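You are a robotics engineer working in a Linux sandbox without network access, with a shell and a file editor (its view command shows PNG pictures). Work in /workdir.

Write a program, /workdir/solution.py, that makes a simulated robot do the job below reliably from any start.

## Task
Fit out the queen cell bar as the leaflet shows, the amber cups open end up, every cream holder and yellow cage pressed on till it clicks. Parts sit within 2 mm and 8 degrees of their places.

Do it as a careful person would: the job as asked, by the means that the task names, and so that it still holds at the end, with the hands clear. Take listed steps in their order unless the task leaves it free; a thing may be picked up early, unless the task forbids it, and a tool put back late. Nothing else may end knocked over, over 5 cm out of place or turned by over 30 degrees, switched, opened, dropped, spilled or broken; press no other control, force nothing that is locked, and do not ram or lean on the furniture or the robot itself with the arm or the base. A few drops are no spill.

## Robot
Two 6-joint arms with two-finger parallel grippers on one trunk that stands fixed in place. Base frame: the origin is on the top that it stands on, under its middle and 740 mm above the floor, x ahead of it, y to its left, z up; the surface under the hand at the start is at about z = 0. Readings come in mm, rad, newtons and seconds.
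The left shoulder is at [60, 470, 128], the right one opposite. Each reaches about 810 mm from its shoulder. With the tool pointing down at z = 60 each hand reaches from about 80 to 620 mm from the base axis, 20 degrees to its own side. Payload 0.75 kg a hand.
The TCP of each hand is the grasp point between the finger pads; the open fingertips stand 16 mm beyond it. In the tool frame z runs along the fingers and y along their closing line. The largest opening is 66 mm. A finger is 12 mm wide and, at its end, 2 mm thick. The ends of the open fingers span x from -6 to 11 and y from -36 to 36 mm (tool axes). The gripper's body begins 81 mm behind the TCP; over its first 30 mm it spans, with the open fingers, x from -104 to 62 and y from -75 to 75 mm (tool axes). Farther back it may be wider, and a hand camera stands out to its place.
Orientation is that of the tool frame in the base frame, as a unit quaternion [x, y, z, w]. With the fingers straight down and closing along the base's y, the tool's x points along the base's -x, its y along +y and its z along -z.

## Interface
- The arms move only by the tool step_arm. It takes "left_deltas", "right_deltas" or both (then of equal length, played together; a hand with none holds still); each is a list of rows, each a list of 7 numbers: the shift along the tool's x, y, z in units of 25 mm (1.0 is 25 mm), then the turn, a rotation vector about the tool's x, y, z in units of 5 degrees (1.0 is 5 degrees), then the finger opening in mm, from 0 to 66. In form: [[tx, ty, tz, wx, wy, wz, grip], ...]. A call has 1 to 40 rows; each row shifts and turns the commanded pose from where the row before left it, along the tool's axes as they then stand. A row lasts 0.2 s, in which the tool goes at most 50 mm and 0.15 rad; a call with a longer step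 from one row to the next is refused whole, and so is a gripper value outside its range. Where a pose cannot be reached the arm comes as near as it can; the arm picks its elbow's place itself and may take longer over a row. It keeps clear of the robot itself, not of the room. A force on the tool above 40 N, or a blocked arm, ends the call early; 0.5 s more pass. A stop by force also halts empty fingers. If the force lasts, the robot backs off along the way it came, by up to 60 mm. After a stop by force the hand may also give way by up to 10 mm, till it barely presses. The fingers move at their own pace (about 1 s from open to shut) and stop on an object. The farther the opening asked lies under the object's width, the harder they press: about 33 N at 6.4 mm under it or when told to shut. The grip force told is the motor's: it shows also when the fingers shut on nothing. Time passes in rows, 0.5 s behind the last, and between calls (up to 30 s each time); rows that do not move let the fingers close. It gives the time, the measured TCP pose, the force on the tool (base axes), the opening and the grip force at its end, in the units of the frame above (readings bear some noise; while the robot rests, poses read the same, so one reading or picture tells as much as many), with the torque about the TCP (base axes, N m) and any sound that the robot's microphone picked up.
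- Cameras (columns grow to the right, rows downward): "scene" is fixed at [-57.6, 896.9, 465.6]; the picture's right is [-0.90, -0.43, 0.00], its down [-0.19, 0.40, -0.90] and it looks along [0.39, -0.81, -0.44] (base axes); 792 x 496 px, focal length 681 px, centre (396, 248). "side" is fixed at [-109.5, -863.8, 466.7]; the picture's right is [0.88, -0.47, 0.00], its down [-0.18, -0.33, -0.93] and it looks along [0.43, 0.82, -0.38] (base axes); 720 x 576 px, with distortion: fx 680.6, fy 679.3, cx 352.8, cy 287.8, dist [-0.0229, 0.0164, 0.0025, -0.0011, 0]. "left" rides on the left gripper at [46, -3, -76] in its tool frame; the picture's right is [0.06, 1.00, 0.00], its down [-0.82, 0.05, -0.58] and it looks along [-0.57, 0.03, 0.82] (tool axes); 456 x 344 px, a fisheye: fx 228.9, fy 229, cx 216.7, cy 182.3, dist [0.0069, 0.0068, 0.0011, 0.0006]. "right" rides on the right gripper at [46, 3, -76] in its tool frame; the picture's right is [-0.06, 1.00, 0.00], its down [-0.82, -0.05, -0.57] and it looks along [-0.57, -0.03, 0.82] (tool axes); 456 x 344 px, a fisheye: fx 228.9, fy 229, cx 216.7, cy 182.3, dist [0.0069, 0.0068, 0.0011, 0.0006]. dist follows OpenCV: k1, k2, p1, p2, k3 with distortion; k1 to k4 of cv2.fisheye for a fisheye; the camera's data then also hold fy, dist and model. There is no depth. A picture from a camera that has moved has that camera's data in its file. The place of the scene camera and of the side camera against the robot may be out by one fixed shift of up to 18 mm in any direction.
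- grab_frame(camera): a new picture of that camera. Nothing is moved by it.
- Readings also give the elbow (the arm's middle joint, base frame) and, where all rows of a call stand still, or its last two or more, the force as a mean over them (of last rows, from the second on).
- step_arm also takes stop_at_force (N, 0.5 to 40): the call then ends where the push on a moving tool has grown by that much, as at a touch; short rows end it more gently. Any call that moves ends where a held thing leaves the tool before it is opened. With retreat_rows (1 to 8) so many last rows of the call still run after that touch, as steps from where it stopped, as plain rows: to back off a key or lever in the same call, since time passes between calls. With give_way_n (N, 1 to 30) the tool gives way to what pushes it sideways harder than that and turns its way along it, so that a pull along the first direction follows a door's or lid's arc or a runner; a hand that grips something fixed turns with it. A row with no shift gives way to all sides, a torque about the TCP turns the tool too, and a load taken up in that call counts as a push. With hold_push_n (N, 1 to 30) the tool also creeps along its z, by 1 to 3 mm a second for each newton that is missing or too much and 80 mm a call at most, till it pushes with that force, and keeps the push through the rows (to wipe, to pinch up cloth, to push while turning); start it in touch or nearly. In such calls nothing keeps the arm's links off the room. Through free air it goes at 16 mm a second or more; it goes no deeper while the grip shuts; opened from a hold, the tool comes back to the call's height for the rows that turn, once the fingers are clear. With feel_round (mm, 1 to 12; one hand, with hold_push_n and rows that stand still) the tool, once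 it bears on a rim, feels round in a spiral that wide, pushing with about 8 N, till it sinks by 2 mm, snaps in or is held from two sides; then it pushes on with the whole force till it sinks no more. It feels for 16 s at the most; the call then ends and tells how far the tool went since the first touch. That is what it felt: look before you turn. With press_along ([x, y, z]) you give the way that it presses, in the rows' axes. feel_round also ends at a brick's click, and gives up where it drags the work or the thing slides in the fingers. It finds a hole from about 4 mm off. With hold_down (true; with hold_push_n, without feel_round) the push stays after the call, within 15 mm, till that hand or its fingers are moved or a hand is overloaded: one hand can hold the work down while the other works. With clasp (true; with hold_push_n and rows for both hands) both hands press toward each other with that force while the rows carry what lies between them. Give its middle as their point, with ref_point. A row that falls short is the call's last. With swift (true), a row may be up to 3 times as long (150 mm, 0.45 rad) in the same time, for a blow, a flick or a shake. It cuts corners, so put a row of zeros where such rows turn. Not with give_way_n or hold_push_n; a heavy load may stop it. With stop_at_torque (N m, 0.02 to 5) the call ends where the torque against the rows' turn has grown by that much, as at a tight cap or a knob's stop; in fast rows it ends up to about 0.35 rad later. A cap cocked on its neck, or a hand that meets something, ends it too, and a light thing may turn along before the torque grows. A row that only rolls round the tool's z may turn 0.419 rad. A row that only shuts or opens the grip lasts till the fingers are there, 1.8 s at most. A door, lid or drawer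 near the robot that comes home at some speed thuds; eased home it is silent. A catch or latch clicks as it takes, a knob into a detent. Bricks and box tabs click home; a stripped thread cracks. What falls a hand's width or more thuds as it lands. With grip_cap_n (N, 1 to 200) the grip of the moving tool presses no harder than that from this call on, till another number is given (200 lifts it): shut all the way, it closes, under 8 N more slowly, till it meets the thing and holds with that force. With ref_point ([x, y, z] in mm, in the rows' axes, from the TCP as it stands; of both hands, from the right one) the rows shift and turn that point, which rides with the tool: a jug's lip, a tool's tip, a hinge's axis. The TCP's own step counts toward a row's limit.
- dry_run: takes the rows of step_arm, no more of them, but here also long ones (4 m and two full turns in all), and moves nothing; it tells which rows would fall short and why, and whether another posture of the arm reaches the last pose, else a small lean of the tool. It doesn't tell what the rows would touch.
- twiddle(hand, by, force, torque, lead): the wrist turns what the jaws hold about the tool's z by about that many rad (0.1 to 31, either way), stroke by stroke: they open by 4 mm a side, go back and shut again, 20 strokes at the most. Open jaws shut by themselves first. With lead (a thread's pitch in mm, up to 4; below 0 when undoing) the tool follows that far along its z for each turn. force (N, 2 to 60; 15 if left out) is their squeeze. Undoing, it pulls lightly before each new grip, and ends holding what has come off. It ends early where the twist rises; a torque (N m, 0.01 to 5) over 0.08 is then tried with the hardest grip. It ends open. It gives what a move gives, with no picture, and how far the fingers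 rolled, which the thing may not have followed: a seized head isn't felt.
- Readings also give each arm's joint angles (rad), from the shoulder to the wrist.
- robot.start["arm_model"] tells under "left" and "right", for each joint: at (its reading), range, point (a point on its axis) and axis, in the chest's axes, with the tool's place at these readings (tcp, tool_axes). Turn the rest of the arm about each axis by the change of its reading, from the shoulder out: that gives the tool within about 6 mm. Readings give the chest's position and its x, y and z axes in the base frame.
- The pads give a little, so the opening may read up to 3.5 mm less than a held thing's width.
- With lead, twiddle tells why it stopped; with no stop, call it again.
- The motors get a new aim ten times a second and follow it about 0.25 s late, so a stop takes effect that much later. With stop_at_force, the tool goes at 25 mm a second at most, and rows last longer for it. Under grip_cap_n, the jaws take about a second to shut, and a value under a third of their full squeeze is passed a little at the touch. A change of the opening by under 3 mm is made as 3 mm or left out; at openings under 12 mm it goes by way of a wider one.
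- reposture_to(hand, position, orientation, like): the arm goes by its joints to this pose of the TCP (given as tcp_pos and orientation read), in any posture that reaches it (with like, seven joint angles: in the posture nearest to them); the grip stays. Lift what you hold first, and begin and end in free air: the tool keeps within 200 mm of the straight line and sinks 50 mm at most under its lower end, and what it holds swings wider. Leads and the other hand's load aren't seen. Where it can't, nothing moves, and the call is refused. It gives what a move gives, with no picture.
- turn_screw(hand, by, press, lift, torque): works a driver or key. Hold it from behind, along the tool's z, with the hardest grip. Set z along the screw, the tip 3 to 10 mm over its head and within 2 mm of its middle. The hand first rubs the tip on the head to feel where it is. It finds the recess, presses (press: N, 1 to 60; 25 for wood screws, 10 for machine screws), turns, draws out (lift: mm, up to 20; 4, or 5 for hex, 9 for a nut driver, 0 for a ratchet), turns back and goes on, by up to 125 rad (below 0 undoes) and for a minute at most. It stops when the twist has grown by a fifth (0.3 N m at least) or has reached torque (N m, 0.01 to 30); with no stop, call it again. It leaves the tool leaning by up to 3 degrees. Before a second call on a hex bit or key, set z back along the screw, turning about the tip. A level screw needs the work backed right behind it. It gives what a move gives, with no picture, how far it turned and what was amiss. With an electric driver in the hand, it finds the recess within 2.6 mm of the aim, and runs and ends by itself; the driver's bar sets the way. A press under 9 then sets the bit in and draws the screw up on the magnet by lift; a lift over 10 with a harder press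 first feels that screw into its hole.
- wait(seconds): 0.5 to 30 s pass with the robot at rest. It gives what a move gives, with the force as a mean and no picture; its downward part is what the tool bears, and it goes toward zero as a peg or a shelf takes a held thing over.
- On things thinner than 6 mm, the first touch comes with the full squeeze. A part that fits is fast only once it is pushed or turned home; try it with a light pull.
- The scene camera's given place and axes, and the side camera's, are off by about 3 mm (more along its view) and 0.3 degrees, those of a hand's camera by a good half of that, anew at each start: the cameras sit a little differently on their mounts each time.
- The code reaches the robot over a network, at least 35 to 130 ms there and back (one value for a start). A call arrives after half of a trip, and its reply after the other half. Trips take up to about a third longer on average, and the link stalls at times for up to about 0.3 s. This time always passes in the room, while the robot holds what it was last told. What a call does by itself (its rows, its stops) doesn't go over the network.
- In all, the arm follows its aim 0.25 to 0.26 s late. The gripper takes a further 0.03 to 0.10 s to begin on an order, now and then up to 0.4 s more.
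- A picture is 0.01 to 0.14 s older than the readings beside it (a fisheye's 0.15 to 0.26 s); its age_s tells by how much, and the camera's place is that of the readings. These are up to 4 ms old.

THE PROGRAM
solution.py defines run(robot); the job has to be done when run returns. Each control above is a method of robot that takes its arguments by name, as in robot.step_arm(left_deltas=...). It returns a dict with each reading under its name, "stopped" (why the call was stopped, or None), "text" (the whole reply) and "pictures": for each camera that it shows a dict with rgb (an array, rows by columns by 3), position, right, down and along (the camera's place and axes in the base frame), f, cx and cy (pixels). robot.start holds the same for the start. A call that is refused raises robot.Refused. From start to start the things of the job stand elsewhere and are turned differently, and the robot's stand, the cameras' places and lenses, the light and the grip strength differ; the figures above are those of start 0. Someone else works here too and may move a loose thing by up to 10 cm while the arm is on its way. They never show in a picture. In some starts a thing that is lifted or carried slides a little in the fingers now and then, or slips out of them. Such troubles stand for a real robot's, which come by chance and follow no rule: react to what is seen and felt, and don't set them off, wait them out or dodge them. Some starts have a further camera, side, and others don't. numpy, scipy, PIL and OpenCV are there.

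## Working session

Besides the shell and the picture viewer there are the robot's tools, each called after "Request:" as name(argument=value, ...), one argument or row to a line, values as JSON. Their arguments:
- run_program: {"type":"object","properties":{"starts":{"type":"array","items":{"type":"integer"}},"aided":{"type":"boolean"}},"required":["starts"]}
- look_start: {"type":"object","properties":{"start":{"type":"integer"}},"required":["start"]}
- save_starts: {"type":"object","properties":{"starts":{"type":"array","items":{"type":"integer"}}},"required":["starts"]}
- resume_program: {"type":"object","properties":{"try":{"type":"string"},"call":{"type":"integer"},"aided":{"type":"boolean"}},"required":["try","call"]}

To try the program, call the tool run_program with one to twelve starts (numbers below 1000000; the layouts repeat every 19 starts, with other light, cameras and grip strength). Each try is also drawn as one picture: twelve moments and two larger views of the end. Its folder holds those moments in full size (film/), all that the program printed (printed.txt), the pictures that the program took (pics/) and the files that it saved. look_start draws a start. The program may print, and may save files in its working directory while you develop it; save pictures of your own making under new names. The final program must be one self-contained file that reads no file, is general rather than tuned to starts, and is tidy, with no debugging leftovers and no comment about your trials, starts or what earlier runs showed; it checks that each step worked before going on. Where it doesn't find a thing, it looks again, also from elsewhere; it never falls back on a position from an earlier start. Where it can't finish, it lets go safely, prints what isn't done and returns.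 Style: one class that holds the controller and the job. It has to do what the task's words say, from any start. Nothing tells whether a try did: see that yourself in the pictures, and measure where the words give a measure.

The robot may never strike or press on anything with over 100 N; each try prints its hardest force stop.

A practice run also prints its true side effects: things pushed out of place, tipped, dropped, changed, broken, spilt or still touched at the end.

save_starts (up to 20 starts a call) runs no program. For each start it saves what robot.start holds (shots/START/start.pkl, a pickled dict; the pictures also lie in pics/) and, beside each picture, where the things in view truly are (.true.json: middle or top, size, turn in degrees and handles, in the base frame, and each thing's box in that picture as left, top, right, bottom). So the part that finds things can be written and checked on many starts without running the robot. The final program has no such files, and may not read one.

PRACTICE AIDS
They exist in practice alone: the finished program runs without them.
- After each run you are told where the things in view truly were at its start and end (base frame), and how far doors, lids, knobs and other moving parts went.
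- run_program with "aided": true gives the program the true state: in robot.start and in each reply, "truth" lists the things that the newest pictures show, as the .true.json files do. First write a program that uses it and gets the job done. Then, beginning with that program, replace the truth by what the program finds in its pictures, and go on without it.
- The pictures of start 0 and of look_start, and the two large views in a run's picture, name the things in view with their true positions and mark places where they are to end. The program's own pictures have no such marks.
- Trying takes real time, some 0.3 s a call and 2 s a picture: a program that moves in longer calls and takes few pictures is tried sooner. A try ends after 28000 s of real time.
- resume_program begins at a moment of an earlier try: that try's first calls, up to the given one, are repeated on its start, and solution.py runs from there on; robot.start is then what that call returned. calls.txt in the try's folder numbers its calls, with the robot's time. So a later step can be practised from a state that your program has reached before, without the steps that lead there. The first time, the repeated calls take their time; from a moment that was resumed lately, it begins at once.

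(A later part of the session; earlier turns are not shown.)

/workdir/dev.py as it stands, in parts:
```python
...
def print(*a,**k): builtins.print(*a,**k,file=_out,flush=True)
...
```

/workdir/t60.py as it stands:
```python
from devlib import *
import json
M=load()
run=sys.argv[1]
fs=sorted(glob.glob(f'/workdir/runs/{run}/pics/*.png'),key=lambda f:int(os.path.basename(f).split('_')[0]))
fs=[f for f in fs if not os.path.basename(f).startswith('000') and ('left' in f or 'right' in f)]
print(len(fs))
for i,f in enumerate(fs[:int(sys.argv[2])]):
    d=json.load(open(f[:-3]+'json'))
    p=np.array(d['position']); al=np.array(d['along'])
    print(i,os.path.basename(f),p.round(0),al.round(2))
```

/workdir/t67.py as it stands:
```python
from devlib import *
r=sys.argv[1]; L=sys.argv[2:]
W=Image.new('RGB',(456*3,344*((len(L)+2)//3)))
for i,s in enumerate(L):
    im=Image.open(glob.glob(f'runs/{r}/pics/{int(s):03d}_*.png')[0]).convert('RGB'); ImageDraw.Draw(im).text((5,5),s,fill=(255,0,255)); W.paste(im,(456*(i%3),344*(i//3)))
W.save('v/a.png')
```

```bash
cd /workdir; python3 t75.py 045; cp v/a.png v/b.png; cat runs/04[345]_start*/printed.txt | sort | uniq -c | sort -rn; echo; for r in 043 044 045; do echo $r $(for d in runs/${r}_start*; do [ -s $d/printed.txt ] && grep -q . $d/printed.txt && echo ${d##*start}; done); done; cmp solution.py runs/045_start97/solution.py && cmp solution.py runs/043_start75/solution.py && echo same; python3 t60.py 045_start97 135 | tail -91 | awk '{printf "%s | ", $0; if (NR%2==0) print ""}'
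```

```text
      5 Looking again: no holder is where one seemed to be.
      5 A cup does not sit right; it is taken up again.
      4 Looking again: the holder is no longer there.
      2 Looking again: the hand cannot be lined up.
      2 Looking again: a cage went astray over its socket.
      1 Looking again: the cage is no longer there.
      1 Looking again: no way was found to move a holder.
      1 Looking again: no cup is where one seemed to be.
      1 Looking again: no cage is where one seemed to be.
      1 Looking again: a holder went astray over its socket.
      1 Looking again: a holder does not go home.
      1 Looking again: a cup went astray over its socket.
      1 Looking again: a cup does not go home.

043 228 229 230 237 260 267 310 75
044 83 84 86 89 90 91 92 93
045 4111 700321 918273 95 96 97
same
44 182_right.png [ 232. -125.  385.] [ 0.43  0.01 -0.9 ] | 45 185_right.png [ 108. -213.  381.] [ 0.46 -0.01 -0.89] | 
46 189_right.png [303. -33. 163.] [ 0.51 -0.01 -0.86] | 47 192_right.png [ 317. -136.  121.] [ 0.17  0.89 -0.41] | 
48 196_right.png [341. -79. 128.] [-0.16  0.57 -0.8 ] | 49 202_right.png [338. -78. 128.] [-0.15  0.57 -0.81] | 
50 205_right.png [251. -88. 155.] [-0.63  0.02 -0.77] | 51 217_right.png [252. -87. 137.] [-0.63  0.02 -0.78] | 
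52 225_right.png [254. -87. 139.] [-0.63  0.02 -0.77] | 53 234_right.png [253. -87. 140.] [-0.64  0.02 -0.77] | 
54 255_right.png [253. -85. 161.] [-0.64  0.01 -0.77] | 55 260_left.png [107. 266. 161.] [ 0.33 -0.45 -0.83] | 
56 263_left.png [ 30. 205. 122.] [ 0.84  0.36 -0.4 ] | 57 267_left.png [100. 198. 130.] [ 0.25  0.55 -0.8 ] | 
58 275_left.png [101. 203. 128.] [ 0.25  0.54 -0.8 ] | 59 278_left.png [106.  53. 131.] [ 0.25  0.54 -0.8 ] | 
60 291_left.png [ 86.  99. 130.] [ 0.52  0.26 -0.82] | 61 304_left.png [215. 416. 383.] [ 0.48  0.07 -0.88] | 
62 307_left.png [316. 445. 373.] [ 0.66  0.05 -0.75] | 63 311_left.png [318. 200. 373.] [ 0.67  0.06 -0.74] | 
64 314_left.png [226. 120. 384.] [ 0.49  0.07 -0.87] | 65 317_left.png [103. 210. 382.] [ 0.53  0.07 -0.85] | 
66 322_right.png [ 214. -420.  381.] [ 0.45  0.06 -0.89] | 67 325_right.png [ 318. -451.  369.] [ 0.65  0.05 -0.76] | 
68 328_right.png [ 324. -207.  371.] [ 0.63  0.02 -0.78] | 69 332_right.png [ 232. -126.  384.] [ 0.44  0.02 -0.9 ] | 
70 335_right.png [ 106. -214.  382.] [ 0.46 -0.01 -0.89] | 71 340_right.png [142. 102. 167.] [ 0.25 -0.13 -0.96] | 
72 344_right.png [152.   6. 119.] [-0.15  0.89 -0.43] | 73 348_right.png [126. 150. 131.] [ 0.03 -0.59 -0.81] | 
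74 364_right.png [129. 150. 131.] [ 0.03 -0.59 -0.8 ] | 75 368_right.png [ 251. -138.  152.] [-0.64  0.02 -0.77] | 
76 382_right.png [ 251. -138.  138.] [-0.64  0.03 -0.77] | 77 389_right.png [ 251. -137.  144.] [-0.63  0.02 -0.78] | 
78 408_right.png [ 250. -135.  168.] [-0.63  0.02 -0.78] | 79 411_right.png [273.  88. 159.] [-0.34 -0.22 -0.91] | 
80 415_right.png [330.   5. 122.] [-0.48  0.79 -0.38] | 81 420_left.png [243. 119. 162.] [ 0.46 -0.31 -0.83] | 
82 424_left.png [316. 186. 127.] [-0.43 -0.79 -0.43] | 83 427_left.png [309. 122. 140.] [-0.53 -0.22 -0.82] | 
84 440_left.png [307. 119. 136.] [-0.53 -0.21 -0.82] | 85 443_left.png [192. 109. 132.] [-0.52 -0.22 -0.83] | 
86 452_left.png [178. 104. 158.] [-0.52 -0.22 -0.82] | 87 455_left.png [131. 188. 122.] [ 0.19 -0.87 -0.45] | 
88 459_right.png [125.  75. 161.] [ 0.51 -0.04 -0.86] | 89 462_right.png [144. -16. 116.] [ 0.17  0.87 -0.46] | 
90 466_right.png [150.  38. 133.] [ 0.05  0.54 -0.84] | 91 477_right.png [153.  39. 135.] [ 0.04  0.55 -0.83] | 
92 480_right.png [ 164. -179.  165.] [ 0.51 -0.03 -0.86] | 93 485_right.png [ 163. -182.  148.] [ 0.51 -0.04 -0.86] | 
94 503_right.png [ 162. -183.  169.] [ 0.51 -0.04 -0.86] | 95 507_left.png [264. 198. 161.] [ 0.46 -0.31 -0.83] | 
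96 510_left.png [211. 112. 127.] [ 0.66  0.64 -0.41] | 97 513_left.png [266. 136. 138.] [ 0.23  0.54 -0.81] | 
98 520_left.png [262. 139. 134.] [ 0.24  0.55 -0.8 ] | 99 523_left.png [120.  62. 131.] [ 0.41  0.43 -0.81] | 
100 532_left.png [130.  72. 157.] [ 0.41  0.43 -0.81] | 101 535_left.png [ 76. 152. 123.] [ 0.74 -0.53 -0.42] | 
102 539_right.png [119.  77. 165.] [ 0.51 -0.02 -0.86] | 103 542_right.png [143. -18. 118.] [ 0.17  0.87 -0.46] | 
104 551_left.png [214. 417. 384.] [ 0.48  0.06 -0.88] | 105 554_left.png [314. 447. 374.] [ 0.66  0.06 -0.75] | 
106 557_left.png [318. 199. 374.] [ 0.67  0.07 -0.74] | 107 560_left.png [226. 120. 384.] [ 0.5   0.06 -0.87] | 
108 563_left.png [104. 210. 381.] [ 0.53  0.07 -0.85] | 109 568_right.png [ 215. -419.  381.] [ 0.45  0.05 -0.89] | 
110 571_right.png [ 316. -450.  368.] [ 0.65  0.05 -0.76] | 111 574_right.png [ 319. -206.  372.] [ 0.63  0.02 -0.78] | 
112 578_right.png [ 230. -128.  384.] [ 0.43  0.02 -0.9 ] | 113 581_right.png [ 105. -215.  382.] [ 0.46 -0.01 -0.89] | 
114 586_right.png [129.  78. 150.] [ 0.51 -0.03 -0.86] | 115 589_right.png [194.  -6. 123.] [-0.16  0.89 -0.42] | 
116 597_left.png [164. 369. 382.] [ 0.49  0.07 -0.87] | 117 600_left.png [264. 396. 372.] [ 0.66  0.06 -0.75] | 
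118 604_left.png [267. 149. 372.] [ 0.67  0.07 -0.74] | 119 607_left.png [174.  71. 383.] [ 0.5   0.08 -0.86] | 
120 610_left.png [ 56. 160. 382.] [ 0.53  0.07 -0.85] | 121 615_right.png [ 164. -372.  382.] [ 0.44  0.04 -0.9 ] | 
122 618_right.png [ 266. -398.  368.] [ 0.64  0.04 -0.77] | 123 621_right.png [ 271. -157.  371.] [ 0.62  0.01 -0.79] | 
124 624_right.png [181. -77. 384.] [ 0.43 -0.   -0.9 ] | 125 627_right.png [  57. -165.  382.] [ 0.46 -0.02 -0.89] | 
126 632_right.png [174. 138. 162.] [-0.02 -0.36 -0.93] | 127 636_right.png [ 96.  74. 118.] [ 0.69  0.53 -0.5 ] | 
128 640_left.png [146. 183. 159.] [ 0.32 -0.45 -0.83] | 129 643_left.png [ 71. 121. 119.] [ 0.84  0.36 -0.4 ] | 
130 646_left.png [131. 126. 131.] [ 0.4   0.44 -0.8 ] | 131 655_left.png [131. 125. 132.] [ 0.4   0.44 -0.81] | 
132 658_left.png [ 86.  73. 131.] [ 0.52  0.26 -0.81] | 133 671_left.png [ 98.  80. 156.] [ 0.52  0.27 -0.81] | 
134 674_left.png [ 78. 176. 124.] [ 0.51 -0.75 -0.43] | 
```

View /workdir/v/b.png

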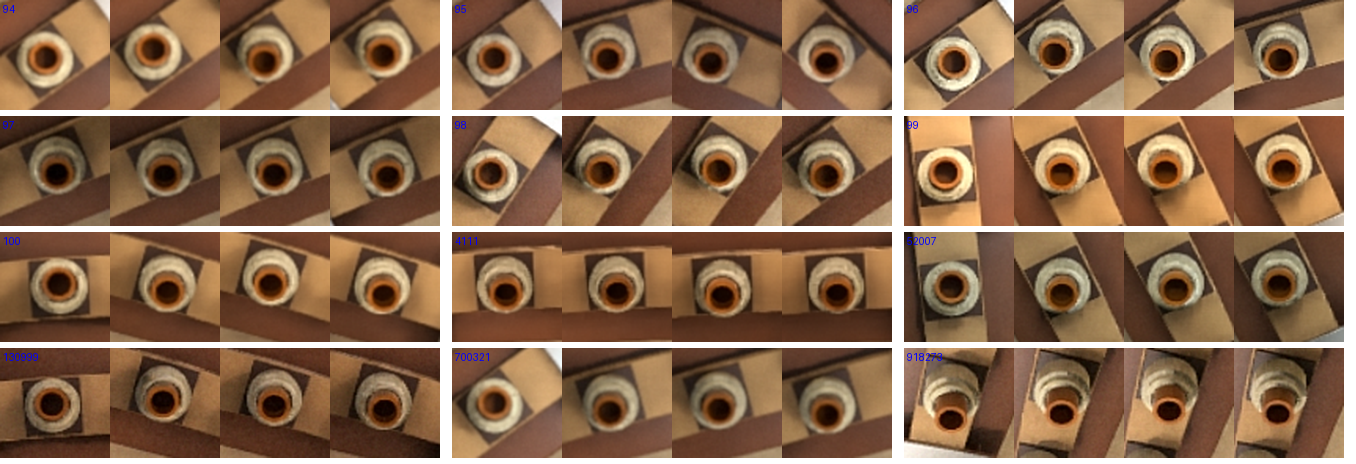

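```bash
cd /workdir; python3 t67.py 045_start97 278 291 532 535 539 542 586 589 632
```

```text
(no output)
```

View /workdir/v/a.png

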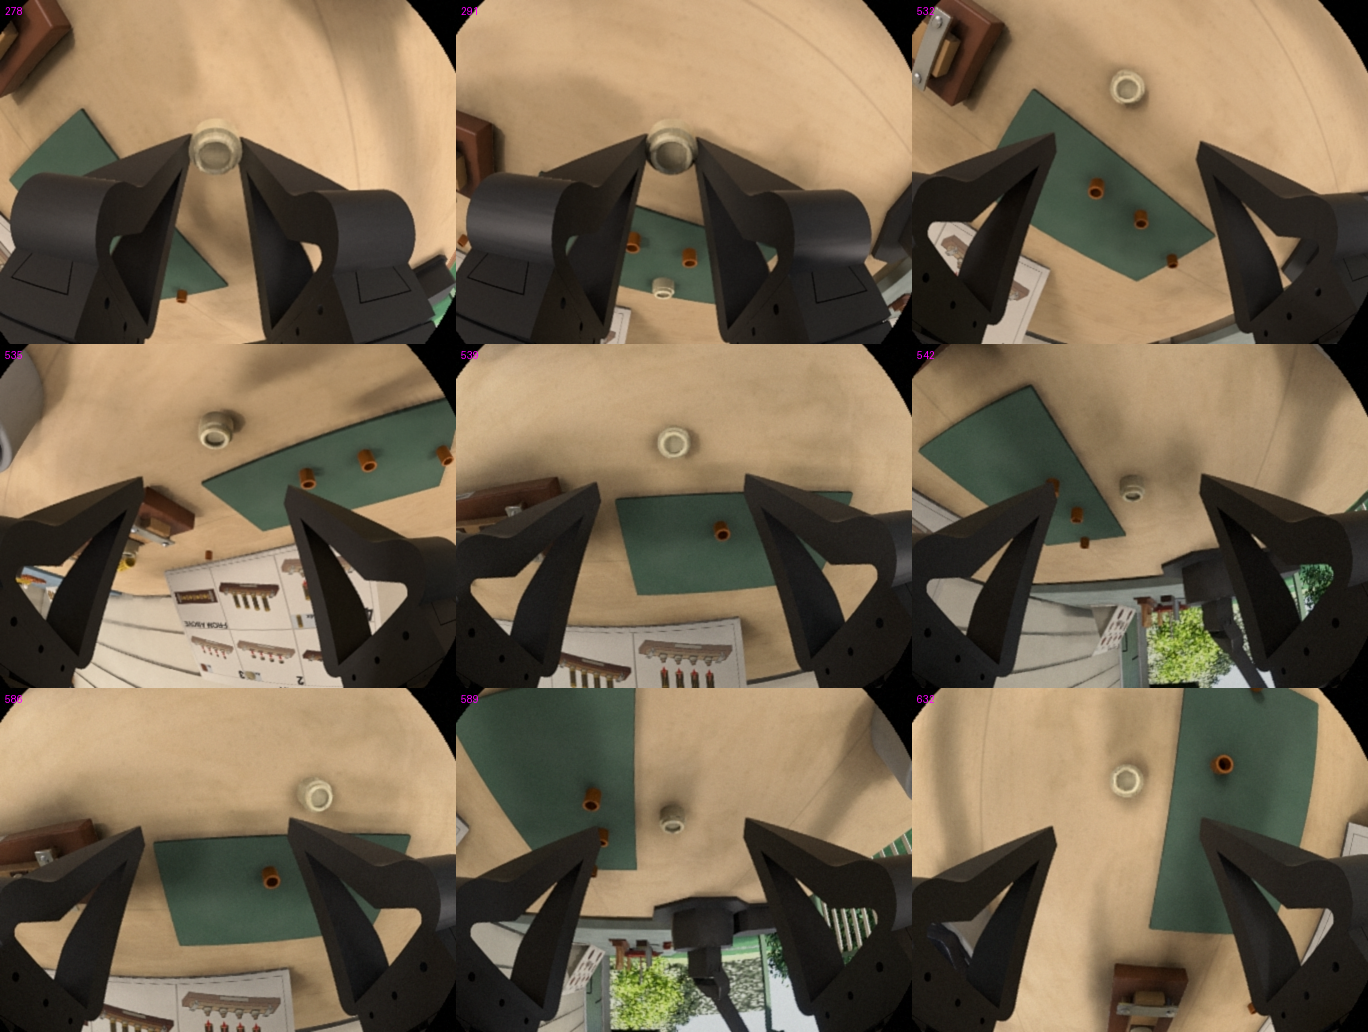

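```bash
cd /workdir; cmp solution.py clean.py && cmp solution.py runs/045_start918273/solution.py && echo "delivered file = tested file"; python3 -c "import ast;ast.parse(open('solution.py').read());print('parses')"; grep -nE "open\(|pickle|truth|environ|imwrite|self\.note|TODO" solution.py; grep -n "print(" solution.py; grep -c "" solution.py
```

```text
delivered file = tested file
parses
1692:        print(f"A {kind} does not sit right; it is taken up again.")
1839:                print(f"Looking again: {setback}.")
1853:            print(f"Not done: {self.missing(kind)} of the {kind}s could not be fitted.")
1861
```

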